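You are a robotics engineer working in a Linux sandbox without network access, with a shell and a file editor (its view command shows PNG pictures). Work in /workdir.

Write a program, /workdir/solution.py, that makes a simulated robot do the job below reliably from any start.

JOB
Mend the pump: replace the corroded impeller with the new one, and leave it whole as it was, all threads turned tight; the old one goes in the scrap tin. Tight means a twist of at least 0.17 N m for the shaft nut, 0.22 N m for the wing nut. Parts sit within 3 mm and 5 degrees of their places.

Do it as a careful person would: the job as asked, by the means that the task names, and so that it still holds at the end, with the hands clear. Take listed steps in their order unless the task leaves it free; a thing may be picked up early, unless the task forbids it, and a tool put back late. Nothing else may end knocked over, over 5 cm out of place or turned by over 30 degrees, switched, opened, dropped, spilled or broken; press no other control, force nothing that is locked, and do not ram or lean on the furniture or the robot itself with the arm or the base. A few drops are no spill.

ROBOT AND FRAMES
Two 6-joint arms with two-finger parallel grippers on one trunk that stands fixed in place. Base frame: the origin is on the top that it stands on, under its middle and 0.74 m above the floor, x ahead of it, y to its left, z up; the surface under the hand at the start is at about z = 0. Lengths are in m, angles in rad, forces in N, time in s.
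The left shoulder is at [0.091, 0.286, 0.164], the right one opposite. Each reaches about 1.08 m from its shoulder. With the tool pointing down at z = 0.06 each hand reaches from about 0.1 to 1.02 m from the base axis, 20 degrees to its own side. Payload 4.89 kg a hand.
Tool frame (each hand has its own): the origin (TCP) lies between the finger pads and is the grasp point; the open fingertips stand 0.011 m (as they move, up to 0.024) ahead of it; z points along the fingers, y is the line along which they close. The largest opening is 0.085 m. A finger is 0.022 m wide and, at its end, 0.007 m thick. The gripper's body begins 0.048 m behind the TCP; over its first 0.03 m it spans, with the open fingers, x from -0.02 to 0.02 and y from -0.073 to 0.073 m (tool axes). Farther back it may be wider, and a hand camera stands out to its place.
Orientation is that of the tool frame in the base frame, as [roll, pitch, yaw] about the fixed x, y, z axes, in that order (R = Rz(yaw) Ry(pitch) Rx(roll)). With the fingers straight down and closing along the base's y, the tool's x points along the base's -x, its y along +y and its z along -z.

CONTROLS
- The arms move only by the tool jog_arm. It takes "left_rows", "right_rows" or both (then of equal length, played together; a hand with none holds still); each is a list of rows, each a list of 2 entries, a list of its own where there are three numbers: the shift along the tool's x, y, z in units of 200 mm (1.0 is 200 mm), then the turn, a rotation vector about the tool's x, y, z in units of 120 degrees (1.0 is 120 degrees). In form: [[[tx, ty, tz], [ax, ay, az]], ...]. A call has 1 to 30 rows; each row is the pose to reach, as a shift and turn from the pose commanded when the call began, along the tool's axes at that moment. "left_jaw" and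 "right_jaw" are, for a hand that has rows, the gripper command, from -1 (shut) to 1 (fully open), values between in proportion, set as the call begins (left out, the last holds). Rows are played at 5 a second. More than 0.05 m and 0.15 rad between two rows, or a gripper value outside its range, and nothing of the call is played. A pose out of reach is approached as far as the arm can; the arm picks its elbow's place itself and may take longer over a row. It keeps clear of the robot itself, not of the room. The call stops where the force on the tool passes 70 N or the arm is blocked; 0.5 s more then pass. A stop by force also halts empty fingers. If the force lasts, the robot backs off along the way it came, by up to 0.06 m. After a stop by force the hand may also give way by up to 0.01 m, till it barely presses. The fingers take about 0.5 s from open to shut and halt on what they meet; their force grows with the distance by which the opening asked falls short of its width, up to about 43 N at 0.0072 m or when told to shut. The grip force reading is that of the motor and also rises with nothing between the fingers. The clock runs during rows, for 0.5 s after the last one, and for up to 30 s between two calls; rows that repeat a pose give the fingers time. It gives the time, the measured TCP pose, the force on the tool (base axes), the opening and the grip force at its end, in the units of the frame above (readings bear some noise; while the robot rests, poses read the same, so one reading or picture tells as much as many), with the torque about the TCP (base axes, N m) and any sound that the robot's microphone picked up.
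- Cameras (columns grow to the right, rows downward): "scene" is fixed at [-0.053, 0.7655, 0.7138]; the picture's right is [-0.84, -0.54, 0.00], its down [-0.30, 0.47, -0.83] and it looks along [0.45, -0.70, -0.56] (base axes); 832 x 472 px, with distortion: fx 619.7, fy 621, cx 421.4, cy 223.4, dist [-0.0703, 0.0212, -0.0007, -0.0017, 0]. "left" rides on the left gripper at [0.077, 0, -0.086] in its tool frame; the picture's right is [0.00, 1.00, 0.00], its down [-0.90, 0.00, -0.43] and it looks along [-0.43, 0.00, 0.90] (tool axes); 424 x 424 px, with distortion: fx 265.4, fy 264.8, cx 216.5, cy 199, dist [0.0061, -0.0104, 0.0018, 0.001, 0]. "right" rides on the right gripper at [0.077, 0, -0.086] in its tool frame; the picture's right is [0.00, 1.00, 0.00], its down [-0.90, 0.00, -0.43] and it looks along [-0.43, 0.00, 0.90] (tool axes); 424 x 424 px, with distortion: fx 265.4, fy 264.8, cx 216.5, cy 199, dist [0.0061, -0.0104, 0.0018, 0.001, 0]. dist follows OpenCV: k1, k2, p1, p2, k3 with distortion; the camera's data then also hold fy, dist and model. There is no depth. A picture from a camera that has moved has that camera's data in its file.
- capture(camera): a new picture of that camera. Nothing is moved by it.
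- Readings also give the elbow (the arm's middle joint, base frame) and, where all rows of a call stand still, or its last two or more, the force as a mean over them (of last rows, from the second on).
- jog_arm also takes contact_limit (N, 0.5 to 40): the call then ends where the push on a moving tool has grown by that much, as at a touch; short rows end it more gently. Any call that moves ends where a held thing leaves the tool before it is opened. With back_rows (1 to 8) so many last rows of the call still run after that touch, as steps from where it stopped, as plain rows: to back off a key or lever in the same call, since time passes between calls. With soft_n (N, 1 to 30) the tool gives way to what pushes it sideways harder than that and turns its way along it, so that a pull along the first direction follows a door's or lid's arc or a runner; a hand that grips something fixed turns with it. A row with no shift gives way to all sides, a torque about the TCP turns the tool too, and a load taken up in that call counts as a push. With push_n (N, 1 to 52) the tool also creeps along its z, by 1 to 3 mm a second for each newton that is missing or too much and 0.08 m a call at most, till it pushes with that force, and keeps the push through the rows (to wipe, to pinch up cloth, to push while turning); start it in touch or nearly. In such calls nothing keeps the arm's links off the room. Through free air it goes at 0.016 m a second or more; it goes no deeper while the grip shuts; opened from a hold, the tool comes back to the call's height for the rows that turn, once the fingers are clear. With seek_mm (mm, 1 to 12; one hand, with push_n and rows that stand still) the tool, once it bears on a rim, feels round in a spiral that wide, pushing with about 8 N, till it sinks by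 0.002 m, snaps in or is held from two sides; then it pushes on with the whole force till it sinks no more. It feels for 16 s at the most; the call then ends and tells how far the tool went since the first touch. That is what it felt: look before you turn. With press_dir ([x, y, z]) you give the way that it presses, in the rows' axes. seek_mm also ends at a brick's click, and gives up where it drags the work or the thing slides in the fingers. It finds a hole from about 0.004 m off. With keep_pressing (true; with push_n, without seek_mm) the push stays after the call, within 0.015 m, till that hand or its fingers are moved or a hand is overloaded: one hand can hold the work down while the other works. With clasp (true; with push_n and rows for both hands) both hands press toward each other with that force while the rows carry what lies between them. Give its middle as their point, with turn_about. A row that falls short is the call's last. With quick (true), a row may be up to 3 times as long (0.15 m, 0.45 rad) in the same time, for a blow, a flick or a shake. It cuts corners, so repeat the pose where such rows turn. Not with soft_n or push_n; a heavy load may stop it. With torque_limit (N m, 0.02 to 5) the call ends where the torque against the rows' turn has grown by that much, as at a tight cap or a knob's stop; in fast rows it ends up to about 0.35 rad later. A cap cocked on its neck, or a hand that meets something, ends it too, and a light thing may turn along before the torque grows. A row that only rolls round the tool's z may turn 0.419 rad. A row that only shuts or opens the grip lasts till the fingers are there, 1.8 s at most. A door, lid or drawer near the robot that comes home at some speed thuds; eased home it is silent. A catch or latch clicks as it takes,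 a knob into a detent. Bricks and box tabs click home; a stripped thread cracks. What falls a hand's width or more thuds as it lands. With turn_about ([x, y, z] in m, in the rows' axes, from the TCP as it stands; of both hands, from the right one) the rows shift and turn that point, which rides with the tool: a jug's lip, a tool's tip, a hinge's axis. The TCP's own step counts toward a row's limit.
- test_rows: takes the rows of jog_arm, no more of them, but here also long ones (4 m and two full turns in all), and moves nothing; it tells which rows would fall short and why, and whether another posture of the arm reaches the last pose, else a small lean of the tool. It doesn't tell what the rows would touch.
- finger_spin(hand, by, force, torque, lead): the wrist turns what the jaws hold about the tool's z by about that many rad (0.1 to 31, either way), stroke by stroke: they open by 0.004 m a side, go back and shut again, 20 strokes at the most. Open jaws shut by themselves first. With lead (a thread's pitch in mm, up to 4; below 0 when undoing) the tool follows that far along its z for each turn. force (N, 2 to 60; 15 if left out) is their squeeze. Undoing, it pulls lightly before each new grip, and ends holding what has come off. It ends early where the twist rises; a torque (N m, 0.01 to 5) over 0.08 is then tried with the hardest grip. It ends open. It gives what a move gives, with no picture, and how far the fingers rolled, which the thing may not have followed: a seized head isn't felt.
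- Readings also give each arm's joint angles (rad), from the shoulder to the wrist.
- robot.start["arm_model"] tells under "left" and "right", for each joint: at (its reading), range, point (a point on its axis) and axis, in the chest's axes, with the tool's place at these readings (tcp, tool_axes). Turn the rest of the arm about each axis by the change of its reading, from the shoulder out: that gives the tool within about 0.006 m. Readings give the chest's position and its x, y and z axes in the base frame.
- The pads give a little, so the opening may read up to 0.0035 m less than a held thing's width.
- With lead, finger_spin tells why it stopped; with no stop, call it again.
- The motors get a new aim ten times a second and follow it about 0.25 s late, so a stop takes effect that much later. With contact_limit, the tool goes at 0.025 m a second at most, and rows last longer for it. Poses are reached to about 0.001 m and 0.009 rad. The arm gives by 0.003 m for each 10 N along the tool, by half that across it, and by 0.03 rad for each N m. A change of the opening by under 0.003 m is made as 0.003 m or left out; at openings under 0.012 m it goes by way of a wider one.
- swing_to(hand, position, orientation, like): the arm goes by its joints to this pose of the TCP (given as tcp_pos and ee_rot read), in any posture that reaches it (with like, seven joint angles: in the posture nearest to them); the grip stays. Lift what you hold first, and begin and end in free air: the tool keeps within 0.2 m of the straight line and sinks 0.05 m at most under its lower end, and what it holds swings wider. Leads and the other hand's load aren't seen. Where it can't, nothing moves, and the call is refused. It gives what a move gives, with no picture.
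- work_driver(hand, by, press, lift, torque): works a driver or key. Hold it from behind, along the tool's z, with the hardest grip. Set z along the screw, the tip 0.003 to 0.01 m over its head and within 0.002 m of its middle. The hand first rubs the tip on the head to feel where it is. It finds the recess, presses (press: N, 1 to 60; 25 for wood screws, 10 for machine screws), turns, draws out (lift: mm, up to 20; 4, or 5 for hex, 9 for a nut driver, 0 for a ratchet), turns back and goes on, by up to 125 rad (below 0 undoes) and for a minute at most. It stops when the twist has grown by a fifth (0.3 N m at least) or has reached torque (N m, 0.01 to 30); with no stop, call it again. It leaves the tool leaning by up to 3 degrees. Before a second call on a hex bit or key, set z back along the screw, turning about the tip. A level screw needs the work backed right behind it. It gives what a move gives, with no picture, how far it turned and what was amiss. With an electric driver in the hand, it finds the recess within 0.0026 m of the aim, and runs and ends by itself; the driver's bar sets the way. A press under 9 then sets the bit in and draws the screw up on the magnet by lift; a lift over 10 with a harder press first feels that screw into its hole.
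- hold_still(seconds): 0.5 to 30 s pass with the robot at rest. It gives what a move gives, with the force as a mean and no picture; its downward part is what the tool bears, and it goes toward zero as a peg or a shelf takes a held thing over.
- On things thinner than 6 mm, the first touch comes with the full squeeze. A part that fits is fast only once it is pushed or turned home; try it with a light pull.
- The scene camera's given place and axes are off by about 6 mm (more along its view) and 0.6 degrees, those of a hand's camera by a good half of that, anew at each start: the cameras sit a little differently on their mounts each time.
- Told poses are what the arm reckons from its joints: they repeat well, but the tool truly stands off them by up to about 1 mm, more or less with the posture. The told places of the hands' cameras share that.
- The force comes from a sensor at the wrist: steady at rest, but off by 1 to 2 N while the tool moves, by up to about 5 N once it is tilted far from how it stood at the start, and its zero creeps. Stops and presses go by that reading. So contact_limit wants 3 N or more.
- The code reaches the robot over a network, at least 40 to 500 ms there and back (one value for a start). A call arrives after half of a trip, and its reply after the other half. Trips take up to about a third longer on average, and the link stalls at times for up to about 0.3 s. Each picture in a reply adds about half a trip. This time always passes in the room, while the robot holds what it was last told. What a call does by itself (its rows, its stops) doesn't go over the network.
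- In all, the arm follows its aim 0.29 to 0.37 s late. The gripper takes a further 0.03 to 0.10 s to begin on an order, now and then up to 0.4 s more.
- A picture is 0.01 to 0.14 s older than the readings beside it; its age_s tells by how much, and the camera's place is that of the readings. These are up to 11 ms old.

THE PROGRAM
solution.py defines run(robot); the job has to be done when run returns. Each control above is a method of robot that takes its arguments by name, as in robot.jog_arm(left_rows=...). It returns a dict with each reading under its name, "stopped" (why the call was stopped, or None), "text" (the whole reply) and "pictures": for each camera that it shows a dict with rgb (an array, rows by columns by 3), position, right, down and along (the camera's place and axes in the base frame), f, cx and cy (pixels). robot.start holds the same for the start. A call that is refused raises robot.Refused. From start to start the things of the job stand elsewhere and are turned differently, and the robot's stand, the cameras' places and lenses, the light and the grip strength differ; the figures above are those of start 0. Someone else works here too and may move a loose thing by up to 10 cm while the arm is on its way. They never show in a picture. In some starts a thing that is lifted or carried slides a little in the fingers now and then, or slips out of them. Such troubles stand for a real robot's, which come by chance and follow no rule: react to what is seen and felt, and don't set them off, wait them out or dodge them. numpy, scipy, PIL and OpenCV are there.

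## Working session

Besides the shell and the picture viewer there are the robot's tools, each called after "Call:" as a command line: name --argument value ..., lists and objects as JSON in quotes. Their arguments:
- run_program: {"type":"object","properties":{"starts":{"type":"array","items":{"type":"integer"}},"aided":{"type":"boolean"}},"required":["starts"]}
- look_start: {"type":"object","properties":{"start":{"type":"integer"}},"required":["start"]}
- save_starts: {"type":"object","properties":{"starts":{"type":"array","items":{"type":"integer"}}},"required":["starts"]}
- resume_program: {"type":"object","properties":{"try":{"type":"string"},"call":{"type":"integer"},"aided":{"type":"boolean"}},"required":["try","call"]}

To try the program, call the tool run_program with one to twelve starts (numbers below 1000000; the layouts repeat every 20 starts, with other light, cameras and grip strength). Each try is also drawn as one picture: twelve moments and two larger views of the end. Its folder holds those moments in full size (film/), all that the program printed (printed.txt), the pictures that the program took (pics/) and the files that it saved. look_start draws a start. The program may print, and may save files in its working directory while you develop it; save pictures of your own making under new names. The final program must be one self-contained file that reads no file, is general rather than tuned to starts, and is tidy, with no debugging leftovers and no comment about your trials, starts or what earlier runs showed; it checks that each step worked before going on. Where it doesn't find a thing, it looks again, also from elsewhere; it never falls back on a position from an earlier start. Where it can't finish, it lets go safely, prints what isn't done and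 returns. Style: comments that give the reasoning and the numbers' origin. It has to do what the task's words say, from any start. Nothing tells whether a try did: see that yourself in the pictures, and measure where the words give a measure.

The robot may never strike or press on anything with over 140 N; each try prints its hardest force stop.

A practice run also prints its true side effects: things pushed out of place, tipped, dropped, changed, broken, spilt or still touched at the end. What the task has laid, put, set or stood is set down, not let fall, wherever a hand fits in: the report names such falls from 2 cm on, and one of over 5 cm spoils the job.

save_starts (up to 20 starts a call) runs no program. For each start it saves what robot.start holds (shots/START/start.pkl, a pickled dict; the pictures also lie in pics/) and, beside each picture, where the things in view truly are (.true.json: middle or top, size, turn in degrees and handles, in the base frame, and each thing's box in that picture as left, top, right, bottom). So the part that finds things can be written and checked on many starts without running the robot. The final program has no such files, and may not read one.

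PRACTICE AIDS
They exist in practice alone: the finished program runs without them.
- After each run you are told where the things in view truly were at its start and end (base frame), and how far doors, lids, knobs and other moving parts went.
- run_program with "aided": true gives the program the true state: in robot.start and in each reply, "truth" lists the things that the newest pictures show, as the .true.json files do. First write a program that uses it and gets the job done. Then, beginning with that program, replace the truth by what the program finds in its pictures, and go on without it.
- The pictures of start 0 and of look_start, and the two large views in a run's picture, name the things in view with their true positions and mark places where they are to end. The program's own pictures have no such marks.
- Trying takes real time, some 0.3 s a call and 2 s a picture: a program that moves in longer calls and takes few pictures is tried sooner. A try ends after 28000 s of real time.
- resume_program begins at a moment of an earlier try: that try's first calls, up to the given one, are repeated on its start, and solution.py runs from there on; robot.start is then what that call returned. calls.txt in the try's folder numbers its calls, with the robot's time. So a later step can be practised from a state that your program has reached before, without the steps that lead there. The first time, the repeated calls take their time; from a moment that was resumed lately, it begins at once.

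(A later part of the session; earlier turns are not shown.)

```bash
cd /workdir && sed -n 1,420p src/f_job.py
```

```text
# --------------------------------------------------------------------------------------- job

# Camera stations (x, y, yaw) that show the bench in reach from several sides, high over it all.
SURVEY = [(0.38, 0.12, 0.0), (0.38, 0.12, PI / 2), (0.36, -0.2, PI / 2), (0.36, -0.2, 0.0),
          (0.38, 0.0, -PI / 2), (0.36, -0.15, -PI), (0.22, 0.08, -PI), (0.22, 0.08, -PI / 2),
          (0.22, 0.08, PI / 2)]
SURVEY_HEIGHT = 0.46
SURVEY_MIDDLE, SURVEY_HALF = np.array([0.3, 0.1, 0.0]), 0.5

# The hand as upright cylinders (x, y, z of the foot in the tool frame, radius): linkage, knuckles,
# body and camera.
HAND = [(0, 0.04, -0.02, 0.022), (0, -0.04, -0.02, 0.022), (0, 0.05, -0.048, 0.025),
        (0, -0.05, -0.048, 0.025), (0, 0, -0.048, 0.042), (0.077, 0, -0.06, 0.035)]
WRIST = 0.242     # from the TCP back to the wrist's middle
ROLL = 2.95       # the wrist rolls 3.05 either way
NEAREST = 0.26    # with the wrist nearer its base, the arm can't fold down to the bench
HOVER = 0.05      # over the grip: the part shows between the fingers, which clear all parts
SEEN = 0.35       # the agreement from which a thing counts as seen
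PULL = 0.003      # aiming this much too high pulls on a nut with up to 10 N
TRIES = 6

# Tries to get a part over its studs or shaft, which leave it about 1 mm of play:
# (mm along the tool's x, mm along its y, turns in units of the part's own play).
NUDGES = [(0, 0, 0), (0.9, 0, 0), (-0.9, 0, 0), (0, 0.8, 0), (0, -0.8, 0), (0, 0, 1), (0, 0, -1),
          (1.2, 1.0, 0), (-1.2, -1.0, 0), (1.2, -1.0, 0), (-1.2, 1.0, 0), (2, 0, 0), (-2, 0, 0)]


class Job:
    def __init__(self, robot):
        self.robot, self.arm = robot, Arm(robot, "left")
        self.mount = np.zeros(7)
        self.pump = self.pump_yaw = self.tin = self.bench = self.swing = None
        self.things = []
        self.fixtures = []  # posts (x, y, top, radius) that the map of the bench lacks
        self.held = self.hold = None  # the thing in the fingers, and its pose in the tool frame
        self.to_do = ["finding the things"]

    # ---- looking

    def look(self):
        return View(self.robot.capture(camera="left")["pictures"]["left"], self.arm, self.mount)

    def look_from(self, place, yaw):
        self.arm.glide(place, yaw, 0.0, step=0.07, turn=0.3, quick=True, opening=FULLY_OPEN)
        return self.look()

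    def survey(self, turn=0.0):
        self.arm.glide(at_height(self.arm.aim, SURVEY_HEIGHT))
        return [self.look_from(np.array([x, y, SURVEY_HEIGHT]), yaw + turn) for x, y, yaw in SURVEY]

    def measure_pump(self, survey):
        """Finds the pump, and learns from it how the camera sits on the hand: an error of the
        mount shifts the pump to opposite sides in pictures from opposite yaws."""
        rough, _ = search(survey, COVER.outline, SURVEY_MIDDLE + COVER.seat * UP, SURVEY_HALF,
                          coarse=2.5)
        if agreement(survey, COVER.outline, np.eye(3), rough) < 0.05:
            raise Setback("the pump is nowhere to be seen")
        self.arm.glide(at_height(rough, SURVEY_HEIGHT), step=0.07, quick=True)
        close = [self.look_from(at_height(rough, 0.25), self.arm.plane(rough) + turn)
                 for turn in (2.35, 0.8, -0.8, -2.35)]
        apparent = [search([view], COVER.outline, rough, 0.02)[0][:2] for view in close]
        system = np.vstack([np.c_[np.eye(2), -view.tool[:2, :2]] for view in close])
        start = np.linalg.lstsq(system, np.concatenate(apparent), rcond=None)[0]
        shift = close[0].told_axes.T @ close[0].tool[:, :2] @ start[2:]

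        def pose(x, view):
            view.correct(x[3:])
            return rot_z(x[2]), at_height(x, COVER.seat)

        views = survey + close
        spread = [0.002, 0.002, 0.05] + [0.003] * 3 + [0.006] * 3 + [0.004]
        x = fit(views, COVER.outline, pose, [*start[:2], 0, *shift, 0, 0, 0, 0], spread,
                (5, 4, 3, 2))
        for view in views:
            pose(x, view)
        x[2] = max(np.arange(-PI / 3, PI / 3, 0.015),
                   key=lambda yaw: agreement(close, STUDS, rot_z(yaw), at_height(x, COVER.seat)))
        edges = np.vstack([COVER.outline, STUDS])
        x = fit(views, edges, pose, x, spread)
        for view in views:
            axes, place = pose(x, view)
        if agreement(close, edges, axes, place) < SEEN:
            raise Setback("the pump is not where it seemed to be")
        self.pump, self.pump_yaw, self.mount = at_height(place, 0.0), x[2], x[3:]
        return close

    def see(self, thing, views, half=0.012):
        """Looks for the thing, upright, within half of where it was, and notes where it is."""
        kind, z = thing.kind, thing.place[2]
        taken = [(other.place, other.kind.radius) for other in self.things
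                 if other not in (thing, self.held, self.tin) and not other.on_pump]
        taken = taken + [(self.pump, 0.06)] if half > 0.05 else ()
        yaws = np.arange(0, kind.period, 0.06) if kind is TIN else (thing.yaw,)
        place, yaw = search(views, kind.outline, thing.place, half, yaws, taken=taken)

        def pose(x, _=None):
            return rot_z(x[2]), at_height(x, z)

        x = fit(views, kind.outline, pose, [*place[:2], yaw], [0.002, 0.002, 0.03], (3, 2))
        if len(kind.marks):
            x[2] = max(thing.yaw + np.arange(-0.5, 0.5, 0.02) * kind.period,
                       key=lambda turn: agreement(views, kind.marks, rot_z(turn), at_height(x, z)))
        x = fit(views, kind.edges, pose, x, [0.002, 0.002, 0.05], (2, 1.5, 1.5))
        if agreement(views, kind.edges, *pose(x)) < SEEN:
            return False
        thing.place, thing.yaw = at_height(x, z), x[2] if kind.period else thing.yaw
        return True

    def find(self, thing):
        """Looks for a thing that is not where it was: round that place, then all over."""
        arm, views = self.arm, []
        thing.place = at_height(thing.place, 0.0)
        bearing, radius = arm.polar(thing.place)
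        over = arm.base + np.clip(radius, 0.3, 0.7) * heading(min(bearing, self.swing - 0.4))
        for turn in (0.0, 1.6, -1.6):
            yaw = arm.plane(over) + turn
            z = self.clear_height([(over, yaw, 0.0)], FULLY_OPEN, 0.2)
            self.travel(at_height(over, z), yaw, opening=None if self.held else FULLY_OPEN)
            views.append(self.look())
            if len(views) > 1 and self.see(thing, views, 0.16):
                return
        thing.place = SURVEY_MIDDLE
        if self.held or not self.see(thing, self.survey(), SURVEY_HALF):
            raise GiveUp(f"the {thing.name} is nowhere to be seen")

    def take_stock(self):
        """Finds the pump, the tin and the new impeller, and maps the bench."""
        survey, trouble = [], None
        for turn in (0.0, 0.3, 0.6):
            survey += self.survey(turn)
            self.things = []
            try:
                close = self.measure_pump(survey)
                for name, kind in (("scrap tin", TIN), ("new impeller", IMPELLER)):
                    thing = Thing(name, kind, SURVEY_MIDDLE)
                    if not self.see(thing, survey, SURVEY_HALF):
                        raise Setback(f"the {name} is nowhere to be seen")
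                    self.things.append(thing)
                self.bench = Bench(survey + close, self.pump, self.things)
                return self.things
            except Setback as setback:
                trouble = setback
        raise GiveUp(trouble)

    # ---- keeping clear

    def posts(self, spare=None):
        """The fixtures, the things and the places kept for them, as (x, y, top, radius)."""
        return self.fixtures + [
            (*place[:2], place[2] + thing.kind.height, thing.kind.radius)
            for thing in self.things if thing not in (spare, self.held)
            for place in (thing.place, thing.berth) if place is not None]

    def room(self, poses, opening, spare=None):
        """The gap round the hand, its load and the wrist at each of the poses."""
        shape = HAND + [(0, side * (opening / 2 + 0.004), fingertip(opening), 0.012)
                        for side in (1, -1)]
        if self.held:
            shape.append((*self.hold[1], self.held.kind.radius))
        shape, bodies = np.array(shape), []
        for place, yaw, lean in poses:
            axes = hand_axes(yaw, lean)
            wrist = place - WRIST * axes[:, 2]
            # The wrist's other joints lie 0.1 m back along the arm and 0.13 m to its left.
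            joints = np.array([[0, 0, -0.06], [-0.1, 0, -0.06], [-0.1, 0.13, -0.06]])
            joints = wrist + joints @ rot_z(self.arm.plane(wrist)).T
            bodies.append(np.r_[np.c_[place + shape[:, :3] @ axes.T, shape[:, 3]],
                                np.c_[joints, [0.05, 0.055, 0.06]]])
        return self.bench.gap(np.array(bodies), self.posts(spare))

    def clear_height(self, poses, opening, z):
        """The least height from z up at which all the poses have room."""
        while z < 0.39 and self.room([(at_height(place, z), *turn) for place, *turn in poses],
                                     opening).min() < 0.01:
            z += 0.02
        return z

    def travel(self, place, yaw, lean=0.0, opening=None):
        """Up, across at the lowest height that has room all the way, and down."""
        arm = self.arm
        z = self.clear_height(arm.path(place, yaw, lean, step=0.015),
                              max(opening or 0, arm.opening), max(arm.aim[2], place[2]))
        pace = {} if self.held else {"turn": 0.3, "quick": True}
        if z > arm.aim[2] + 0.001:
            arm.glide(at_height(arm.aim, z))
        arm.glide(at_height(place, z), yaw, lean, opening=opening, **pace)
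        if z > place[2] + 0.001:
            arm.glide(place)

    def roomiest(self, poses, opening, spare=None):
        """Of the poses in reach, the one with the most room; where there is plenty, the one that
        leans and turns least. Returns the pose and its room."""
        arm, reachable = self.arm, []
        for place, yaw, lean in poses:
            wrist = place - WRIST * hand_axes(yaw, lean)[:, 2]
            plane = arm.plane(wrist)
            if apart(wrist, arm.base) > NEAREST and abs(yaw - plane) < ROLL and plane < self.swing:
                reachable.append((place, yaw, lean))
        if not reachable:
            return None, -np.inf
        room = self.room(reachable, opening, spare)
        _, yaws, leans = zip(*reachable)
        score = np.minimum(room, 0.04) - 0.15 * np.abs(leans) - 0.002 * np.abs(yaws - arm.yaw)
        return reachable[score.argmax()], room[score.argmax()]

    def pose_to_leave(self, place, spare=None):
        """The hand's best pose for setting the held thing down at this place."""
        lean = self.arm.lean
        poses = [(place - hand_axes(yaw, lean) @ self.hold[1], yaw, lean)
                 for yaw in self.arm.yaw + np.arange(-24, 25) * PI / 12]
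        pose, _ = self.roomiest(poses, self.held.kind.opening, spare)
        if pose is None:
            raise Setback(f"the place for the {self.held.name} is out of reach")
        return pose

    def widest_swing(self, studs):
        """How far left the arm may turn before its shoulder, a cap of 0.065 m radius that stands
        0.15 m to the right of the arm's plane, comes within 0.015 m of the pump."""
        planes = np.arange(-1.0, 0.9, 0.01)
        caps = self.arm.base + 0.15 * np.array([heading(plane - PI / 2) for plane in planes])
        gaps = [apart(caps, stud) - WING_NUT.radius for stud in studs]
        gap = np.min(gaps + [apart(caps, self.pump) - 0.062], 0) - 0.065
        return min(planes[gap < 0.015], default=planes[-1])

    def free_spot(self, thing):
        """A place for the thing on bare bench, near the pump but with room round it, where the
        upright hand can set it down and take it again."""
        arm, kind, spots = self.arm, thing.kind, self.bench.spots[::2, ::2].reshape(-1, 3)
        reach = apart(spots, arm.base)
        gap = self.bench.gap(np.c_[spots, np.full(len(spots), kind.radius)][:, None],
                             self.posts(thing))
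        usable = ((reach > NEAREST + 0.03) & (reach < 0.8) & (gap > 0.015)
                  & (arm.plane(spots) < self.swing) & (spots[:, 0] > 0))
        cramped = spots[:, 0] < arm.base[0] + 0.12  # between the arms' bases
        cost = apart(spots, self.pump) - 6 * np.minimum(gap, 0.03) + 0.3 * cramped
        for spot in spots[usable][np.argsort(cost[usable])]:
            poses = [(spot + kind.grip * UP, yaw, 0.0) for yaw in np.arange(-PI, PI, PI / 6)]
            if self.roomiest(poses, kind.opening, thing)[1] > 0.012:
                return spot
        raise GiveUp(f"there is no room for the {thing.name}")

    # ---- taking and leaving

    @staticmethod
    def grip_place(thing, yaw=0.0, lean=0.0):
        """Where the TCP grips a thing. A leaning finger's corner dips, and so is kept higher."""
        tip = fingertip(thing.kind.width)
        return (thing.place + (thing.kind.grip - tip + 0.011 * abs(lean)) * UP
                - tip * hand_axes(yaw, lean)[:, 2])

    def grasp(self, thing, yaw, lean=0.0):
        """From over the thing, feels its way down, shuts the fingers and sees that they have it."""
        arm, place = self.arm, self.grip_place(thing, yaw, lean)
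        arm.glide(at_height(place, arm.aim[2]), yaw, lean)
        arm.glide(place, step=0.005, contact_limit=6)
        arm.grip(0.0)
        if abs(arm.opening - thing.kind.width) > 0.004 or not self.see(thing, [self.look()], 0.005):
            raise Setback(f"the fingers did not close on the {thing.name}")

    def note_hold(self, thing):
        """The fingers centre what they hold along the line on which they close."""
        arm, self.held = self.arm, thing
        self.hold = arm.axes.T @ rot_z(thing.yaw), (thing.place - arm.tcp) @ arm.axes * [1, 0, 1]

    def follow_hold(self):
        """Notes where the held thing is now."""
        self.held.place = self.arm.tcp + self.arm.axes @ self.hold[1]
        self.held.yaw = yaw_of(self.arm.axes @ self.hold[0])

    def check_hold(self):
        """Measures how the thing sits in the fingers. One picture can't tell a slide along them
        from one across, so after more than a slight one the thing has to be taken anew."""
        thing, was = self.held, self.hold[1]
        self.follow_hold()
        seen = self.see(thing, [self.look()], 0.006)
        self.note_hold(thing)
        if not seen or np.linalg.norm(self.hold[1] - was) > 0.0015:
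            raise Setback(f"the {thing.name} has slid in the fingers")

    def let_go(self):
        self.follow_hold()
        opening, self.held = self.held.kind.opening, None
        self.arm.grip(opening)
        self.arm.rise(HOVER, step=0.015)

    def pick_up(self, thing):
        """Takes a thing from the bench. It is looked at last from just over it, since it may have
        been moved while the hand was on its way."""
        arm, kind = self.arm, thing.kind
        step = PI if kind is WING_NUT else PI / 12
        for _ in range(TRIES):
            # The wrist must have the range to turn the thing back as it sat.
            yaws = [yaw for yaw in thing.yaw + step * np.arange(-3 * PI // step, 3 * PI // step)
                    if abs(self.mating_turn(thing, yaw)) < ROLL - 0.3]
            poses = [(self.grip_place(thing, yaw, lean), yaw, lean)
                     for yaw in yaws for lean in (0.0, 0.3, -0.3, 0.6, -0.6)]
            pose, _ = self.roomiest(poses, kind.opening, thing)
            if pose is None:
                raise GiveUp(f"the {thing.name} is out of reach")
            place, yaw, lean = pose
            self.travel(place + HOVER * UP, yaw, lean, kind.opening)
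            was, was_yaw = thing.place, thing.yaw
            if not self.see(thing, [self.look()]):
                self.find(thing)
            elif apart(was, thing.place) < 0.006 and abs(thing.yaw - was_yaw) < 0.1:
                self.grasp(thing, yaw + thing.yaw - was_yaw, lean)
                self.note_hold(thing)
                arm.rise(HOVER, step=0.015)
                return
        raise Setback(f"the {thing.name} does not stay in its place")

    def set_down(self, place, floor):
        """Lowers the held thing till it rests, and lets go. The last 12 mm are slow, since it may
        have slid that far down the fingers."""
        arm, thing = self.arm, self.held
        if not arm.move(place + 0.012 * UP, step=0.005, contact_limit=4):
            arm.move(place - 0.008 * UP, step=0.0015, contact_limit=3)
        if not -0.006 < arm.tcp[2] - place[2] < 0.012:
            raise Setback(f"the {thing.name} found no level place to rest")
        self.let_go()
        thing.place = at_height(thing.place, floor)
        if not self.see(thing, [self.look()]):
            self.find(thing)

    def lay_down(self):
        """Sets the held thing down on the bench; a place where that fails is not tried again."""
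        thing = self.held
        spot = self.free_spot(thing) if thing.berth is None else thing.berth
        thing.berth = None
        try:
            place, yaw, lean = self.pose_to_leave(spot)
            self.travel(place + HOVER * UP, yaw, lean)
            self.set_down(place, 0.0)
        except Setback:
            self.fixtures.append((*spot[:2], 0.0, thing.kind.radius))
            raise

    def scrap(self, thing):
        """Sets the held impeller down in the middle of the tin, wherever that is by now."""
        tin = self.tin
        for _ in range(TRIES):
            was = tin.place
            place, yaw, lean = self.pose_to_leave(was + TIN_FLOOR * UP, tin)
            self.travel(place + 2 * HOVER * UP, yaw, lean)
            if not self.see(tin, [self.look()], 0.13):
                self.find(tin)
            elif apart(was, tin.place) < 0.01:
                place = place + tin.place - was
                self.arm.glide(place + HOVER * UP)
                self.set_down(place, TIN_FLOOR)
                self.arm.rise(HOVER)
                if self.see(tin, [self.look()]) and apart(thing.place, tin.place) < 0.025:
                    return
                break
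        raise Setback(f"the {thing.name} does not lie in the tin")

    # ---- at the pump

    def hover_at_pump(self, thing, yaw):
        """Goes over a part on the pump, and sees how it is turned."""
        self.travel(self.grip_place(thing) + HOVER * UP, yaw, opening=thing.kind.opening)
        if not self.see(thing, [self.look()], 0.005):
            raise Setback(f"the {thing.name} is not to be seen on the pump")

    def mating_turn(self, thing, yaw):
        """For a hand that has the thing at this yaw: how far from the middle of its range the
        wrist rolls to turn the thing as it sat."""
        turn = yaw + thing.seat_yaw - thing.yaw - self.arm.plane(thing.seat)
        return wrap(turn, thing.kind.fits)

    def stroke_ends(self, nut):
        """The yaws between which a nut is turned, about the middle of the wrist's range."""
        plane, stroke = self.arm.plane(nut.seat), THREADS[nut.kind].stroke
        return plane - stroke / 2, plane + stroke / 2

    def pulled_free(self, height):
        """With the hand aiming PULL over this height: has the nut come along? Its thread, if it
        is on it, holds the hand back."""
        return self.arm.tcp[2] > height + 0.6 * PULL and self.arm.force[2] > -3

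    def unscrew(self, nut):
        """Turns a nut off its thread, and ends holding it clear of it."""
        arm, kind, thread = self.arm, nut.kind, THREADS[nut.kind]
        low, high = self.stroke_ends(nut)
        self.hover_at_pump(nut, low)
        nut.place = at_height(nut.seat, nut.place[2])
        self.grasp(nut, low + wrap(nut.yaw - low, PI) if kind.period else low)
        for _ in range(round(2 * thread.start / thread.lead)):
            risen = nut.place[2] - kind.seat + thread.pitch * (high - arm.yaw) / (2 * PI)
            nut.place, nut.yaw = nut.seat + min(risen, thread.start) * UP, high
            place, near_end = self.grip_place(nut), risen > thread.start / 2
            arm.stroke(place + near_end * PULL * UP, high, 0.0)
            if near_end and self.pulled_free(place[2]):
                self.held, self.hold = nut, (arm.axes.T @ rot_z(high), kind.grip * UP)
                if not arm.move(place + 0.012 * UP, step=0.002, contact_limit=5):
                    arm.glide(place + (HOVER - thread.start) * UP, step=0.01)
                    return
                self.held = None
            arm.stroke(place, low, kind.opening)
            arm.settle()
        raise Setback(f"the {nut.name} does not come off")

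    def lift_out(self, thing):
        """Lifts a loose part straight out of the pump."""
        yaw = self.arm.plane(thing.seat)
        self.hover_at_pump(thing, yaw)
        if thing.kind is IMPELLER:  # its square bore shows how the shaft stands
            thing.seat_yaw = thing.yaw
        self.grasp(thing, yaw)
        self.note_hold(thing)
        self.arm.rise(thing.kind.entry + 0.008, step=0.004, contact_limit=15)

    def insert(self, thing, rest=0.0, yaw=None):
        """Lowers the held part over its studs or shaft till its foot is rest over the seat. Unless
        a yaw is given, it goes in turned as it was."""
        arm, kind = self.arm, thing.kind

        def pose(along, across, turns):
            self.follow_hold()
            mating = arm.plane(thing.seat) + self.mating_turn(thing, yaw_of(arm.axes))
```

```bash
cd /workdir && sed -n 420,640p src/f_job.py
```

```text
            mating = arm.plane(thing.seat) + self.mating_turn(thing, yaw_of(arm.axes))
            turned = (mating if yaw is None else yaw) + turns * kind.play
            offset = np.array([along, across, 0]) / 1000 - self.hold[1]
            return thing.seat + hand_axes(turned) @ offset, turned

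        place, turned = pose(0, 0, 0)
        self.travel(place + (kind.entry + 0.025) * UP, turned)
        self.check_hold()
        for nudge in NUDGES:
            if nudge[2] and not kind.play:
                continue
            place, turned = pose(*nudge)
            over = place + (kind.entry + 0.004) * UP
            arm.glide(over, turned, step=0.01)
            arm.move(place + (rest - 0.005) * UP, step=0.0015, contact_limit=4)
            if arm.tcp[2] < place[2] + rest + 0.002:
                return
            arm.glide(over, step=0.005)
        raise Setback(f"the {thing.name} does not go in")

    def start_nut(self, nut):
        """Gets the held nut onto its thread, by one stroke under a light push."""
        arm, thread = self.arm, THREADS[nut.kind]
        low, high = self.stroke_ends(nut)
        self.insert(nut, thread.start, high)
        rest = arm.tcp
        for _ in range(3):
            arm.move(rest - (thread.lead + 0.0012) * UP, low, turn=0.2, quick=True)
            height = arm.tcp[2]
            arm.move(at_height(rest, height + PULL + 0.001), step=0.001)
            if not self.pulled_free(height + 0.001):
                nut.place, nut.yaw = nut.seat + (thread.start - thread.lead) * UP, low
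                self.held = None
                arm.move(at_height(rest, height), wait=1, opening=nut.kind.opening)
                return
            arm.move(rest + 0.004 * UP, high, turn=0.3, quick=True)
            arm.move(rest, step=0.002)
        raise Setback(f"the {nut.name} does not take its thread")

    def run_down(self, nut):
        """Turns a started nut till it meets its seat. A fast stroke would stop too late there."""
        arm, kind, thread = self.arm, nut.kind, THREADS[nut.kind]
        low, high = self.stroke_ends(nut)
        for _ in range(round(1.5 * thread.start / thread.lead)):
            arm.stroke(nut.place + thread.grip * UP, high, kind.opening)
            arm.settle()
            nut.place = nut.seat + max(nut.place[2] - kind.seat - thread.lead, 0.0) * UP
            near_seat = nut.place[2] - kind.seat < 0.0006
            met = arm.stroke(nut.place + thread.grip * UP, low, 0.0, 0.14 if near_seat else 0.43,
                             torque_limit=0.15 if near_seat else 0.25)
            nut.yaw = arm.yaw
            if near_seat and (met or arm.twist > 0.15):
                nut.place = nut.seat
                arm.grip(kind.opening)
                arm.glide(self.grip_place(nut) + HOVER * UP, step=0.015)
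                return
        raise Setback(f"the {nut.name} does not reach its seat")

    def tighten(self, nut):
        """Turns a seated nut on in small steps, feeling the twist at rest. A reading is off by up
        to 0.1 N m, so it aims at twice the twist asked, or else at all that the grip can give:
        the wings then prise the fingers apart, and the round shaft nut slips in them."""
        arm, kind, thread = self.arm, nut.kind, THREADS[nut.kind]
        first = arm.plane(nut.seat) + ROLL - 0.2
        self.hover_at_pump(nut, first - (first - nut.yaw) % PI)
        nut.place = nut.seat
        arm.glide(yaw=first - (first - nut.yaw) % PI if kind.period else arm.yaw)
        arm.glide(nut.seat + thread.grip * UP, step=0.005, contact_limit=6)
        arm.grip(0.0)
        shut, twists = arm.opening, [0.0, 0.0]
        while arm.yaw > first - 2 * ROLL + 0.3 and arm.opening < shut + 0.001:
            arm.move(yaw=arm.yaw - 0.07)
            twists.append(arm.twist)
            if np.mean(twists[-2:]) > 2 * thread.tight or max(twists[:-14] + [0]) > thread.tight:
                break
        nut.yaw = arm.yaw
        arm.grip(kind.opening)
        arm.glide(self.grip_place(nut) + HOVER * UP, step=0.015)
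        if np.mean(sorted(twists)[-3:]) < 1.2 * thread.tight:
            raise Setback(f"the {nut.name} does not get tight")
        self.confirm(nut)

    def confirm(self, thing):
        """Checks that a part that was let go sits where it belongs, within the job's 3 mm."""
        thing.place = thing.seat
        if not self.see(thing, [self.look()], 0.005) or apart(thing.place, thing.seat) > 0.003:
            raise Setback(f"the {thing.name} does not sit right")

    # ---- the steps; each can begin from wherever a setback has left its thing

    def take(self, thing):
        if not thing.on_pump:
            self.pick_up(thing)
        elif thing.kind in THREADS:
            self.unscrew(thing)
        else:
            self.lift_out(thing)

    def take_off(self, thing):
        if thing.on_pump:
            self.take(thing)
            self.lay_down()

    def throw_out(self, thing):
        self.take(thing)
        self.scrap(thing)

    def put_on(self, thing):
        self.take(thing)
        if self.arm.lean:  # taken with a leaning hand: stand it where it can be taken upright
            self.lay_down()
            self.pick_up(thing)
        if thing.kind in THREADS:
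            self.start_nut(thing)
            self.run_down(thing)
        else:
            self.insert(thing)
            self.let_go()
        self.confirm(thing)

    def recover(self, thing):
        """Gets the hand empty and clear after a setback, and finds what it has lost."""
        arm = self.arm
        if self.held and arm.opening > thing.kind.width / 2:
            arm.rise(HOVER, step=0.005, contact_limit=15)
            self.lay_down()
            return
        lost = self.held
        if lost:
            self.follow_hold()
            self.held = None
        arm.grip(max(thing.kind.opening, arm.opening))
        arm.rise(HOVER, step=0.015)
        if lost:
            self.find(thing)

    def persist(self, step, thing):
        trouble = None
        for _ in range(TRIES):
            try:
                if trouble:
                    self.recover(thing)
                return step(thing)
            except Setback as setback:
                trouble = setback
        raise GiveUp(trouble)

    def prepare(self):
        """Moves the right arm out of the way, finds the things and keeps places on the bench for
        the parts, the largest first. Returns the parts in the order in which they come off, the
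        corroded impeller and the new one."""
        other = Arm(self.robot, "right")
        other.glide(at_height(other.aim, 0.5))
        aside = other.base + 0.42 * heading(-2.18) + 0.5 * UP
        other.glide(aside, other.plane(aside), step=0.09, turn=0.3, quick=True)
        self.tin, new = self.take_stock()

        def seated(name, kind, place):
            seat = at_height(place, kind.seat)
            return Thing(name, kind, seat, self.pump_yaw, seat, self.pump_yaw)

        studs = [self.pump + STUD_CIRCLE * heading(self.pump_yaw + third) for third in THIRDS]
        parts = [seated(f"wing nut {k + 1}", WING_NUT, stud) for k, stud in enumerate(studs)]
        parts += [seated(kind.name, kind, self.pump) for kind in (COVER, DIFFUSER, SHAFT_NUT)]
        old = seated("corroded impeller", IMPELLER, self.pump)
        self.things = parts + [old, new, self.tin]
        # The studs' ends, and the right arm with the berth that the robot gives it.
        self.fixtures = [(*self.pump[:2], 0.175, 0.08), (*other.base[:2], 1.0, 0.15)]
        self.swing = self.widest_swing(studs)
        for part in sorted(parts, key=lambda part: -part.kind.radius):
            part.berth = self.free_spot(part)
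        return parts, old, new

    def mend(self):
        parts, old, new = self.prepare()
        *wing_nuts, cover, diffuser, shaft_nut = parts
        # All three wing nuts are run down before any is tightened, so that the cover stays level.
        steps = ([(self.take_off, part) for part in parts]
                 + [(self.throw_out, old), (self.put_on, new), (self.put_on, shaft_nut),
                    (self.tighten, shaft_nut), (self.put_on, diffuser), (self.put_on, cover)]
                 + [(step, nut) for step in (self.put_on, self.tighten) for nut in wing_nuts])
        self.to_do = [f"{step.__name__.replace('_', ' ')} the {thing.name}" for step, thing in steps]
        for step, thing in steps:
            new.seat, new.seat_yaw = old.seat, old.seat_yaw
            self.persist(step, thing)
            self.to_do.pop(0)

    def stand_back(self):
        """Leaves the hand empty and well over the pump."""
        for _ in range(TRIES):
            try:
                if self.held:
                    self.recover(self.held)
                self.arm.grip(max(self.arm.opening, WING_NUT.opening))
                self.arm.glide(at_height(self.arm.aim, max(self.arm.aim[2], 0.36)))
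                return
            except (GiveUp, Setback, self.robot.Refused) as trouble:
                print("While standing back:", trouble)


def run(robot):
    job = Job(robot)
    try:
        job.mend()
        print("The pump is mended.")
    except (GiveUp, Setback, robot.Refused) as trouble:
        print(f"Stopped: {trouble}. Not done: {'; '.join(job.to_do)}.")
    job.stand_back()
```

```bash
cd /workdir && cat src/b_vision.py src/d_bench.py src/z_debug.py
```

```text
# ------------------------------------------------------------------------------------ vision

GRAIN = 3.0  # grey levels a pixel: smaller colour steps are noise or the bench's mottle


def edge_field(image):
    """Colour steps as complex numbers: the angle is twice the step's direction and the size
    nears 1 for any step well above the grain, so that light and exposure do not matter."""
    step = (cv2.Sobel(image, -1, 1, 0) + 1j * cv2.Sobel(image, -1, 0, 1)) / 8
    return (step ** 2).sum(-1) / ((np.abs(step) ** 2).sum(-1) + GRAIN ** 2)


class View:
    """A hand camera's picture, with the tool's pose at that moment."""

    def __init__(self, picture, arm, mount):
        self.rgb = np.asarray(picture["rgb"])
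        self.image = cv2.GaussianBlur(self.rgb.astype(np.float32), (0, 0), 0.7)
        self.field = edge_field(self.image)
        self.tcp, self.tool, self.opening = arm.tcp, arm.axes, arm.opening
        self.told_place, self.told_axes = arm.tcp + arm.axes @ arm.eye, arm.axes @ arm.eye_axes
        self.told_focal = np.array([picture["f"], picture["fy"]], float)
        self.middle = np.array([picture["cx"], picture["cy"]], float)
        self.distortion = picture["dist"]
        self.correct(mount)

    def correct(self, mount):
        """Applies the error of the camera's mount: shift (3), turn (3) and zoom."""
        self.place = self.told_place + self.told_axes @ mount[:3]
        self.axes = self.told_axes @ rot(mount[3:6])
        self.focal = self.told_focal * (1 + mount[6])

    def project(self, points):
        local = (points - self.place) @ self.axes
        flat = np.clip(local[..., :2] / np.maximum(local[..., 2:], 1e-3), -1.5, 1.5)
        x, y = flat[..., 0], flat[..., 1]
        k1, k2, p1, p2, k3 = self.distortion
        r2 = x * x + y * y
        gain = 1 + r2 * (k1 + r2 * (k2 + r2 * k3))
        bent = [x * gain + 2 * p1 * x * y + p2 * (r2 + 2 * x * x),
                y * gain + 2 * p2 * x * y + p1 * (r2 + 2 * y * y)]
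        return np.stack(bent, -1) * self.focal + self.middle

    def sees(self, points, pixels):
        """Whether points are in the picture and not behind a finger or the gripper's body."""
        eye = (self.place - self.tcp) @ self.tool
        ray = (points - self.place) @ self.tool
        seen = ((pixels > 4) & (pixels < np.array(self.rgb.shape[1::-1]) - 5)).all(-1)
        for x in (0.0115, 0.0, -0.0115):  # the fingers' near edge, middle and far edge
            share = (x - eye[0]) / np.minimum(ray[..., 0], -1e-6)
            beside = np.abs(eye[1] + share * ray[..., 1]) - self.opening / 2
            behind = fingertip(self.opening) - eye[2] - share * ray[..., 2]
            finger = (behind > -0.001) & (beside > -0.001) & (beside < 0.009 + behind)
            seen &= ~((share < 1) & (finger | (behind > 0.06)))
        return seen

    def visible(self, edges, axes, place):
        """The samples of a thing's edges that show: their indices, pixels and normals."""
        points = edges[:, :3] @ axes.T + place
        towards = (self.place - points) @ axes
        first, second = ((edges[:, k:k + 3] * towards).sum(1) > 0 for k in (6, 9))
        pixels = self.project(points)
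        along = unit(self.project(points + 1e-4 * edges[:, 3:6] @ axes.T) - pixels + 1e-9)
        shows = np.where(edges[:, 12] > 0, first ^ second, first | second)
        shows &= self.sees(points, pixels)
        return np.flatnonzero(shows), pixels[shows], along[shows] @ [[0, 1], [-1, 0]]

    def nearest_steps(self, pixels, normals, reach):
        """Along each normal: the distance to the best colour step in reach, and its size."""
        offsets = np.arange(-reach - 1, reach + 1.01, 0.5)
        along = normals @ [[0, 1], [-1, 0]]
        spots = (pixels[:, None, None] + offsets[:, None, None] * normals[:, None, None]
                 + np.array([-1, 0, 1])[:, None] * along[:, None, None])
        profile = np.stack([map_coordinates(self.image[..., k], [spots[..., 1], spots[..., 0]],
                                            order=1, mode="nearest").mean(2) for k in range(3)], -1)
        size = np.linalg.norm(profile[:, 2:] - profile[:, :-2], axis=-1)
        left, mid, right, offsets = size[:, :-2], size[:, 1:-1], size[:, 2:], offsets[2:-2]
        peaks = mid * ((mid >= left) & (mid >= right))
        best = np.argmax(np.sqrt(peaks) * np.exp(-0.5 * (offsets / reach) ** 2), 1)
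        left, mid, right, peak = (a[np.arange(len(best)), best] for a in (left, mid, right, peaks))
        between = np.clip((left - right) / np.minimum(left - 2 * mid + right, -1e-6), -1, 1)
        return offsets[best] + 0.25 * between, peak


def agreement(views, edges, axes, place):
    """How well the pictures show these edges at this pose: about 0 by chance, 1 at best."""
    votes = []
    for view in views:
        _, pixels, normals = view.visible(edges, axes, place)
        field = map_coordinates(view.field, pixels.T[::-1], order=1)
        votes.extend((field * (normals @ [1, -1j]) ** 2).real)
    return np.sum(votes) / max(len(votes), 0.3 * len(edges))


def search(views, edges, centre, half, yaws=(0.0,), coarse=1.0, taken=()):
    """The best place and yaw, within half of centre and off the taken (place, radius) spots, of
    an upright thing with these level edges. The pictures are redrawn as seen from above at each
    edge's height."""
    cell = coarse * (views[0].place[2] - centre[2]) / views[0].focal[0]
    span, pad = int(half / cell) + 1, int(apart(edges, (0, 0)).max() / cell) + 2
    steps = np.arange(-span - pad, span + pad + 1) * cell
    grid = centre + np.stack([*np.meshgrid(steps, steps), np.zeros((len(steps),) * 2)], -1)
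    fields, heights = {}, edges[:, 2].round(4)
    for z in set(heights):
        total = count = 0
        for view in views:
            pixels = view.project(grid + z * UP)
            seen = view.sees(grid + z * UP, pixels)
            plan = cv2.remap(view.image, pixels.astype(np.float32), None, cv2.INTER_LINEAR)
            total, count = total + seen * edge_field(plan), count + seen
        fields[z] = (total / np.maximum(count, min(len(views), 2))).astype(np.complex64)
    places, size = grid[pad:-pad, pad:-pad], 2 * span + 1
    barred = sum(apart(places, place) < radius for place, radius in taken)
    best = (-np.inf, centre, 0.0)
    for yaw in yaws:
        score = -float(len(edges)) * barred
        for edge, z in zip(spun(edges, [yaw]), heights):
            col, row = np.round(edge[:2] / cell).astype(int) + pad
            patch = fields[z][row:row + size, col:col + size]
            score = score - (patch * complex(edge[3], -edge[4]) ** 2).real
        row, col = np.unravel_index(score.argmax(), score.shape)
        if score[row, col] > best[0]:
            best = (score[row, col], places[row, col], yaw)
    return best[1], best[2]


def fit(views, edges, pose, guess, spread, reaches=(3, 2, 1.5, 1.5)):
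    """Refines the parameters of pose(x, view) -> (axes, place) till the edges lie on colour
    steps. spread is how far each may be from guess; reaches are search widths in pixels."""
    guess, spread = np.array(guess, float), np.array(spread, float)
    x = guess.copy()
    for reach in reaches:
        slopes, gaps, trust = [np.zeros((0, len(x)))], [], []
        for view in views:
            shown, pixels, normals = view.visible(edges, *pose(x, view))
            if len(shown) == 0:
                continue
            gap, size = view.nearest_steps(pixels, normals, reach)
            columns = []
            for nudge in np.diag(0.01 * spread):
                axes, place = pose(x + nudge, view)
                moved = view.project(edges[shown, :3] @ axes.T + place)
                columns.append(((moved - pixels) * normals).sum(1) / 0.01)
            slopes.append(np.transpose(columns))
            gaps.extend(gap)
            trust.extend(size ** 2 / (size ** 2 + 4 * GRAIN ** 2))
        slopes, gaps, change = np.vstack(slopes), np.array(gaps), np.zeros(len(x))
        for _ in range(6):  # least squares for 0.5 px of noise, strays weighted down
            weight = np.array(trust) / (1 + ((gaps - slopes @ change) / (0.3 * reach)) ** 2) ** 2
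            weighted = slopes.T * weight / 0.5 ** 2
            change = np.linalg.solve(weighted @ slopes + np.eye(len(x)),
                                     weighted @ gaps - (x - guess) / spread)
        x = x + change * spread
    return x


# ------------------------------------------------------------------------- room on the bench

def bench_pixels(view):
    """Where a picture shows bare bench: wide, smooth stretches of its brown. The leaflet's paper
    can turn brownish in warm light, but is paler and cut up by print."""
    soft = cv2.GaussianBlur(view.image, (0, 0), 1.0) + 10
    red, green, blue = np.moveaxis(soft, -1, 0)
    warmth = 1 - blue / red
    brown = (warmth > 0.1) & (red > green) & (green > blue) & (red > 65)
    if brown.any():
        brown &= warmth > 0.6 * np.median(warmth[brown])
    slope = np.hypot(cv2.Sobel(soft, -1, 1, 0), cv2.Sobel(soft, -1, 0, 1)) / (8 * soft)
    plain = (brown & (slope.mean(-1) < 0.035)).astype(np.uint8)
    plain = cv2.morphologyEx(plain, cv2.MORPH_OPEN, np.ones((5, 5), np.uint8))
    _, labels, stats, _ = cv2.connectedComponentsWithStats(plain, connectivity=4)
    return (labels > 0) & (stats[labels, cv2.CC_STAT_AREA] > 3000)


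class Bench:
    """How high things stand on the bench. Space through which a picture shows bare bench is
    empty; what is never seen through counts as solid."""

    CELL, LAYER, LAYERS = 0.01, 0.02, 15  # nothing on the bench is taller than these 0.3 m
    CORNER = np.array([-0.2, -0.55, 0.0])

    def __init__(self, views, pump, loose):
        """loose lists things that may be moved, and are therefore left out of the map."""
        cells = np.moveaxis(np.mgrid[:105, :130, :self.LAYERS], 0, -1)
        points = self.CORNER + cells * [self.CELL, self.CELL, self.LAYER]
        empty = np.zeros(cells.shape[:3], bool)
        for view in views:
            pixels = view.project(points)
            seen = view.sees(points, pixels)
            col, row = np.round(pixels[seen]).astype(int).T
            empty[seen] |= bench_pixels(view)[row, col]
        standing = ~np.maximum.accumulate(empty, -1)
        # Only the pump is seen from enough sides to make out what overhangs, as its spout does.
        # Its body ends under 0.17 m; the parts on it are no fixtures.
        solid = np.where(apart(points, pump) < 0.125, ~empty & (points[..., 2] < 0.17), standing)
        solid = np.maximum.accumulate(solid[..., ::-1], -1)[..., ::-1]
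        self.spots = points[:, :, 0]
        for thing in loose:
            solid[apart(self.spots, thing.place) < thing.kind.radius + self.CELL] = False
        self.free = np.stack([distance_transform_edt(~solid[..., k]) * self.CELL
                              for k in range(self.LAYERS)], -1) - self.CELL / 2

    def gap(self, columns, posts):
        """The least level distance from upright cylinders (x, y, foot, radius; the last axis but
        one lists those of one body) to the map and to posts (x, y, top, radius)."""
        foot = columns[..., 2] - 0.012  # to pass over a thing, leave a finger's breadth
        layer = np.maximum(foot // self.LAYER, 0)
        cell = np.moveaxis((columns[..., :2] - self.CORNER[:2]) / self.CELL, -1, 0)
        gap = map_coordinates(self.free, [*cell, layer], order=1, mode="nearest")
        gap[layer >= self.LAYERS] = 1.0
        for post in posts:
            gap = np.where(foot < post[2], np.minimum(gap, apart(columns, post) - post[3]), gap)
        return (gap - columns[..., 3]).min(-1)




# ======================================================================= development logging
import pickle, os, traceback
_log = open('log.txt', 'w'); _S = {'n': 0, 'truth': {}, 'all': [], 'depth': 0, 't': 0, 'job': None, 'pic': None}
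np.set_printoptions(precision=4, suppress=True, linewidth=250)
def _p(*a): print(' '.join(str(x) for x in a), file=_log, flush=True)
def _fmt(a):
    if isinstance(a, Thing): return '<%s %s %.3f>' % (a.name, np.round(a.place, 4), a.yaw)
    if isinstance(a, (float, np.floating)): return '%.4f' % a
    if isinstance(a, np.ndarray): return str(np.round(a, 4))
    if isinstance(a, (list, tuple)): return '[%d]' % len(a) if len(a) > 4 or (a and isinstance(a[0], View)) else '(' + ', '.join(map(_fmt, a)) + ')'
    return str(a)[:60]
def _true(thing, near):
    names = {'cover': 'pump cover'}; nm = names.get(thing.name, 'wing nut' if thing.kind is WING_NUT else thing.name)
    out = []
    for t in _S['all']:
        if t['name'] != nm: continue
        c = np.array(t.get('centre', t.get('top')), float)
        if thing.kind is COVER: c = c - 0.014 * heading(np.radians(t['yaw'] + 90))
        c[2] = t['foot_top_z'][0] if 'foot_top_z' in t else 0
        out.append((np.linalg.norm(c - near), c, t))
    return min(out, key=lambda o: o[0])[1:] if out else (None, None)
_REPLAY = None
_tape = []; _rec = open('tape.pkl', 'wb')
def _read_tape(path):
    out = []
    with open(path, 'rb') as fh:
        while True:
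            try: out.append(pickle.load(fh))
            except EOFError: return out
class _Robot:
    def __init__(s, r):
        s.r, s.start, s.Refused = r, r.start, r.Refused
        if _REPLAY:
            t = _read_tape('/workdir/runs/%s/tape.pkl' % _REPLAY[0]); s.start = t[0][1]; _tape.extend(t[1:_REPLAY[1] + 1])
        pickle.dump(('start', {**s.start, 'pictures': {c: {k: v for k, v in p.items() if k != 'rgb'} for c, p in s.start['pictures'].items()}}), _rec)
    def __getattr__(s, f):
        def call(**kw):
            if _S['n'] < len(_tape):
                g, rep = _tape[_S['n']]; rep = dict(rep)
                assert g == f, ('replay differs', _S['n'], g, f)
                if f == 'capture': rep['pictures'] = {'left': {**rep['pictures']['left'], 'rgb': cv2.imdecode(rep['pictures']['left']['rgb'], 1)}}
            else: rep = getattr(s.r, f)(**kw)
            keep = dict(rep)
            if f == 'capture': keep['pictures'] = {'left': {**rep['pictures']['left'], 'rgb': cv2.imencode('.png', rep['pictures']['left']['rgb'])[1]}}
            pickle.dump((f, keep), _rec); _rec.flush()
            _S['n'] += 1; _S['t'] = rep.get('t', _S['t'])
            if rep.get('truth'): _S['all'] = rep['truth']
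            side = 'right' if 'right_rows' in kw else 'left'
            if f == 'capture':
                job = _S['job']; pic = keep['pictures']['left']; _S['pic'] = _S['n']
                st = {k: getattr(job.arm, k) for k in ('tcp', 'axes', 'opening', 'eye', 'eye_axes')}
                pickle.dump({'pic': pic, 'truth': rep.get('truth'), 'arm': st, 'mount': job.mount, 'held': job.held and job.held.name, 'hold': job.hold, 'stack': [fr.name for fr in traceback.extract_stack()][-9:]}, open('%03d.pkl' % _S['n'], 'wb'))
                _p('#%d t=%.1f capture' % (_S['n'], _S['t']), 'm-c', np.round((job.arm.tcp - job.arm.aim) * 1000, 1))
            elif f == 'jog_arm':
                ex = [l for l in rep['text'].split('\n') if not l.startswith(('t:', 'left_', 'right_', 'chest', 'right joints', 'left joints', 'stops so', 'stopped', 'head'))]
                job = _S['job']; tr = ''
                if job.held and side == 'left':
                    tcp = np.array(rep['left_tcp_pos']); R = Rotation.from_euler('xyz', rep['left_ee_rot']).as_matrix()
                    c, t = _true(job.held, tcp)
                    if c is not None: tr = 'TRUE-IN-HAND %s tilt %s yaw %.0f' % (np.round((c - tcp) @ R * 1000, 1), t.get('tilt'), wrap(t['yaw'] - np.degrees(yaw_of(R)), 360))
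                _p('#%d t=%.1f %s r%d' % (_S['n'], _S['t'], side[0], len(kw[side + '_rows'])), {k.replace(side + '_', ''): (round(v, 2) if isinstance(v, float) else v) for k, v in kw.items() if 'rows' not in k},
                   np.array(rep[side + '_tcp_pos']), 'y%.3f' % yaw_of(Rotation.from_euler('xyz', rep[side + '_ee_rot']).as_matrix()), 'F', np.array(rep[side + '_ft_force']), 'Tz', rep[side + '_wrist_torque'][2], 'w', rep[side + '_gripper_width'], 'g', rep[side + '_grip_force'],
                   ('STOP ' + rep['stopped'][11:70]) if rep['stopped'] else '', ('TEXT %s' % ex) if ex else '', tr)
            else: _p('#%d %s' % (_S['n'], f), rep['text'][:200])
            return rep
        return call
_agree = agreement
def agreement(*a):
    _S['agree'] = _agree(*a); return _S['agree']
def _wrap(name):
    f = getattr(Job, name)
    def g(self, *a, **k):
        _S['job'] = self
        quiet = name in ('see', 'free_spot', 'pulled_free', 'travel')
        if not quiet: _p('>', name, *map(_fmt, a))
        before = a[0].place.copy() if name == 'see' else None
        _S['depth'] += 1
        try: r = f(self, *a, **k)
        except Exception as e: _p('!! %s: %s' % (type(e).__name__, e)); raise
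        finally: _S['depth'] -= 1
        if name == 'see':
            c, t = _true(a[0], a[0].place)
            _p('SEE', a[0].name, r, 'pic', _S['pic'], 'agree %.2f' % _S['agree'], np.round(a[0].place, 4), '%.3f' % a[0].yaw, 'moved', np.round((a[0].place - before)[:2] * 1000, 1), '' if c is None else 'err %s dyaw %.1f tilt %s' % (np.round((a[0].place - c) * 1000, 1), wrap(np.degrees(a[0].yaw) - t['yaw'], 30 if a[0].kind is COVER else 90), t.get('tilt')))
        elif name == 'measure_pump': _p('PUMP', self.pump, '%.4f' % self.pump_yaw, np.round(self.mount * 1000, 1), 'agree %.2f' % _S['agree'])
        elif name in ('free_spot', 'pulled_free'): _p('=', name, _fmt(r))
        return r
    g.__name__ = name; setattr(Job, name, g)
for _n in [n for n, v in vars(Job).items() if callable(v) and not isinstance(v, staticmethod) and n not in ('__init__', 'look', 'look_from', 'posts', 'room', 'roomiest', 'stroke_ends', 'note_hold', 'follow_hold', 'mating_turn', 'clear_height', 'pose_to_leave', 'widest_swing', 'take')]: _wrap(_n)
_run = run
def run(robot):
    try: _run(_Robot(robot))
    except Exception: _p(traceback.format_exc()); print(traceback.format_exc()[-600:])
    print('t', _S['t'], 'calls', _S['n'])
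```

```bash
cd /workdir && cat dev/mock.py dev/maps.py; ls dev; nproc; free -g
```

```text
# crude kinematic stand-in for the robot, to catch slips of the pen before a real run
import sys, os, pickle, numpy as np
os.makedirs('/workdir/tmp/mock', exist_ok=True); os.chdir('/workdir/tmp/mock')
exec(open('/workdir/solution.py').read().split('# ======================================================================= development')[0])
np.set_printoptions(linewidth=250)
start = int(sys.argv[1])
def L(n):
    d = pickle.load(open('/workdir/runs/012_start%d/%s.pkl' % (start, n), 'rb')); return d
class Mock:
    class Refused(Exception): pass
    def __init__(s):
        s.start = pickle.load(open('/workdir/shots/%d/start.pkl' % (start % 20), 'rb'))
        s.st = {k: v for k, v in s.start.items() if k.startswith(('left', 'right'))}
        s.pics = [L('survey%d' % i) for i in range(9)] + [L('calib%d' % i) for i in range(4)]; s.n = 0; s.t = 0; s.calls = 0; s.pulls = 0
        s.yaw = {'left': 0.0, 'right': 0.0}
    def capture(s, camera):
        d = s.pics[min(s.n, 12)]; s.n += 1
        s.shown = d
        return {'pictures': {'left': d['pic']}, **s.st}
    def jog_arm(s, **kw):
        side = 'left' if 'left_rows' in kw else 'right'; rows = kw[side + '_rows']; assert len(rows) <= 30
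        p0 = np.array(s.st[side + '_tcp_pos']); R0 = Rotation.from_euler('xyz', s.st[side + '_ee_rot']).as_matrix(); p, R = p0, R0
        stop = None; fn = [f.f_code.co_name for f in frames()]
        for sh, tn in rows:
            q = p0 + R0 @ np.array(sh) * 0.2; Q = R0 @ rot(np.array(tn) * np.radians(120)); k = 3 if kw.get('quick') else 1
            assert np.linalg.norm(q - p) < 0.05 * k and Rotation.from_matrix(R.T @ Q).magnitude() < 0.15 * k, (q - p, Rotation.from_matrix(R.T @ Q).magnitude(), fn)
            s.yaw[side] += wrap(yaw_of(Q) - yaw_of(R)); p, R = q, Q
            th = float(job.arm.plane(p - 0.242 * R[:, 2]))
            if side == 'left': assert abs(s.yaw[side] - th) < 3.05, ('q6', s.yaw[side], th, fn)
        s.t += 0.2 * len(rows) + 0.8; s.calls += 1; T = 0
        if 'contact_limit' in kw and 'set_down' in fn and kw['contact_limit'] == 3: p = p + 0.008 * UP; stop = 'asked'
        if 'contact_limit' in kw and 'insert' in fn: p = p + 0.005 * UP; stop = 'asked'
        if kw.get('torque_limit') == 0.15: stop = 'asked'
        if 'tighten' in fn: T = 0.5
        if side + '_jaw' in kw:
            w = (kw[side + '_jaw'] + 1) / 2 * 0.085
            if w == 0:
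                th = [f.f_locals.get('thing') or f.f_locals.get('nut') for f in frames()]; w = next(t for t in th if t).kind.width
            s.st[side + '_gripper_width'] = w
        s.st[side + '_tcp_pos'] = p; s.st[side + '_ee_rot'] = Rotation.from_matrix(R).as_euler('xyz'); s.st[side + '_wrist_torque'] = [0, 0, T]
        q = [0] * 7; q[6] = s.yaw[side] * (1 if side == 'left' else -1); s.st[side + '_joint angles'] = q
        if '-v' in sys.argv: print(fn[2:5], np.round(p, 3), '%.2f' % s.yaw[side], len(rows))
        return {'stopped': stop, 'text': '', **s.st}
def frames():
    f = sys._getframe(2); out = []
    while f: out.append(f); f = f.f_back
    return out
m = Mock(); job = Job(m)
from types import SimpleNamespace
def look(self):
    m.capture('left'); d = m.shown; st = d['state']
    return View(d['pic'], SimpleNamespace(tcp=np.array(st['left_tcp_pos']), axes=Rotation.from_euler('xyz', st['left_ee_rot']).as_matrix(), opening=st['left_gripper_width'], eye=self.arm.eye, eye_axes=self.arm.eye_axes), self.mount)
Job.look = look
def pf(self, h):
    m.pulls += 1; return sys._getframe(1).f_code.co_name == 'unscrew' and m.pulls % 5 == 0
Job.pulled_free = pf
_see = Job.see
def see(self, thing, views, half=0.012):
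    if self.bench is None: return _see(self, thing, views, half)
    return True
Job.see = see
_fs = Job.free_spot
def fs(self, thing):
    r = _fs(self, thing); SP.append((thing, r)); return r
SP = []
Job.free_spot = fs
_ro = Job.roomiest
def ro(self, poses, opening, spare=None):
    r = _ro(self, poses, opening, spare)
    if spare and spare.name in ('new impeller', 'scrap tin'): print('  room', spare.name, np.round(r[0][0], 3), '%.2f %.1f' % r[0][1:], '%.3f' % r[1])
    return r
Job.roomiest = ro
job.mend(); job.stand_back(); print(job.pump, start, 'time', round(m.t), 'calls', m.calls, 'pics', m.n)
if '-m' in sys.argv:
    top = (job.bench.free < 0).sum(-1)
    im = cv2.applyColorMap((top * 17).astype(np.uint8), cv2.COLORMAP_JET)[::-1, ::-1]
    im = cv2.resize(im, None, fx=6, fy=6, interpolation=cv2.INTER_NEAREST)
    cv2.imwrite('/workdir/tmp/map%d.png' % start, im)
    i, j = np.round((job.pump - job.bench.CORNER)[:2] / 0.01).astype(int)
    print(top[i - 14:i + 15, j - 14:j + 15][::-1, ::-1] * 2)
import subprocess, sys
src = open('/workdir/dev/mock.py').read()
ims = []
for st in [20,22,25,27,29,30,31,32,34,36,38,39]:
    sys.argv = ['x', str(st)]; G = {}
    try: exec(src.replace("print(", "(lambda *a: 0)("), G)
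    except Exception as e: print(st, e)
    job = G['job']; np = G['np']; cv2 = G['cv2']; apart = G['apart']
    top = (job.bench.free < 0).sum(-1)
    im = cv2.applyColorMap((top * 17).astype(np.uint8), cv2.COLORMAP_JET); im[top == 0] = 255
    sp = job.bench.spots; arm = job.arm; plane = arm.plane(sp)
    cap = arm.base + 0.15 * np.stack([np.sin(plane), -np.cos(plane), 0 * plane], -1)
    ok = (apart(sp, arm.base) > 0.29) & (apart(sp, arm.base) < 0.8) & (plane < job.swing)
    im[(top == 0) & ~ok] = 200
    im = np.ascontiguousarray(cv2.resize(im[::-1, ::-1], None, fx=3, fy=3, interpolation=cv2.INTER_NEAREST))
    px = lambda p: (int((129.5 - (p[1] + 0.55) / 0.01) * 3), int((104.5 - (p[0] + 0.2) / 0.01) * 3))
    for t in job.things: cv2.circle(im, px(t.place), int(t.kind.radius * 300), (0, 0, 0), 1)
    for t, r in G['SP']: cv2.circle(im, px(r), int(t.kind.radius * 300), (0, 120, 0), 2)
    cv2.circle(im, px(arm.base), 22, (255, 0, 255), 2); cv2.putText(im, str(st), (5, 20), 0, 0.7, (255, 255, 255), 2)
    ims.append(im)
cv2.imwrite('/workdir/tmp/m1.png', np.vstack([np.hstack(ims[k:k + 4]) for k in (0, 4, 8)]))
cal12.pkl
crop.py
e1.py
e10.py
e11.py
e2.py
e3.py
e4.py
e5.py
e6.py
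e7.py
e8.py
e9.py
h.py
lib0.py
lib1.py
maps.py
mock.py
mont.py
showreach.py
slides.py
stats.py
t1.py
t2.py
t20.py
t21.py
t22.py
t23.py
t24.py
t3.py
t4.py
t5.py
t6.py
t7.py
t8.py
tape.py
tight.py
vis.py
2
               total        used        free      shared  buff/cache   available
Mem:               3           0           3           0           0           3
Swap:              0           0           0
```

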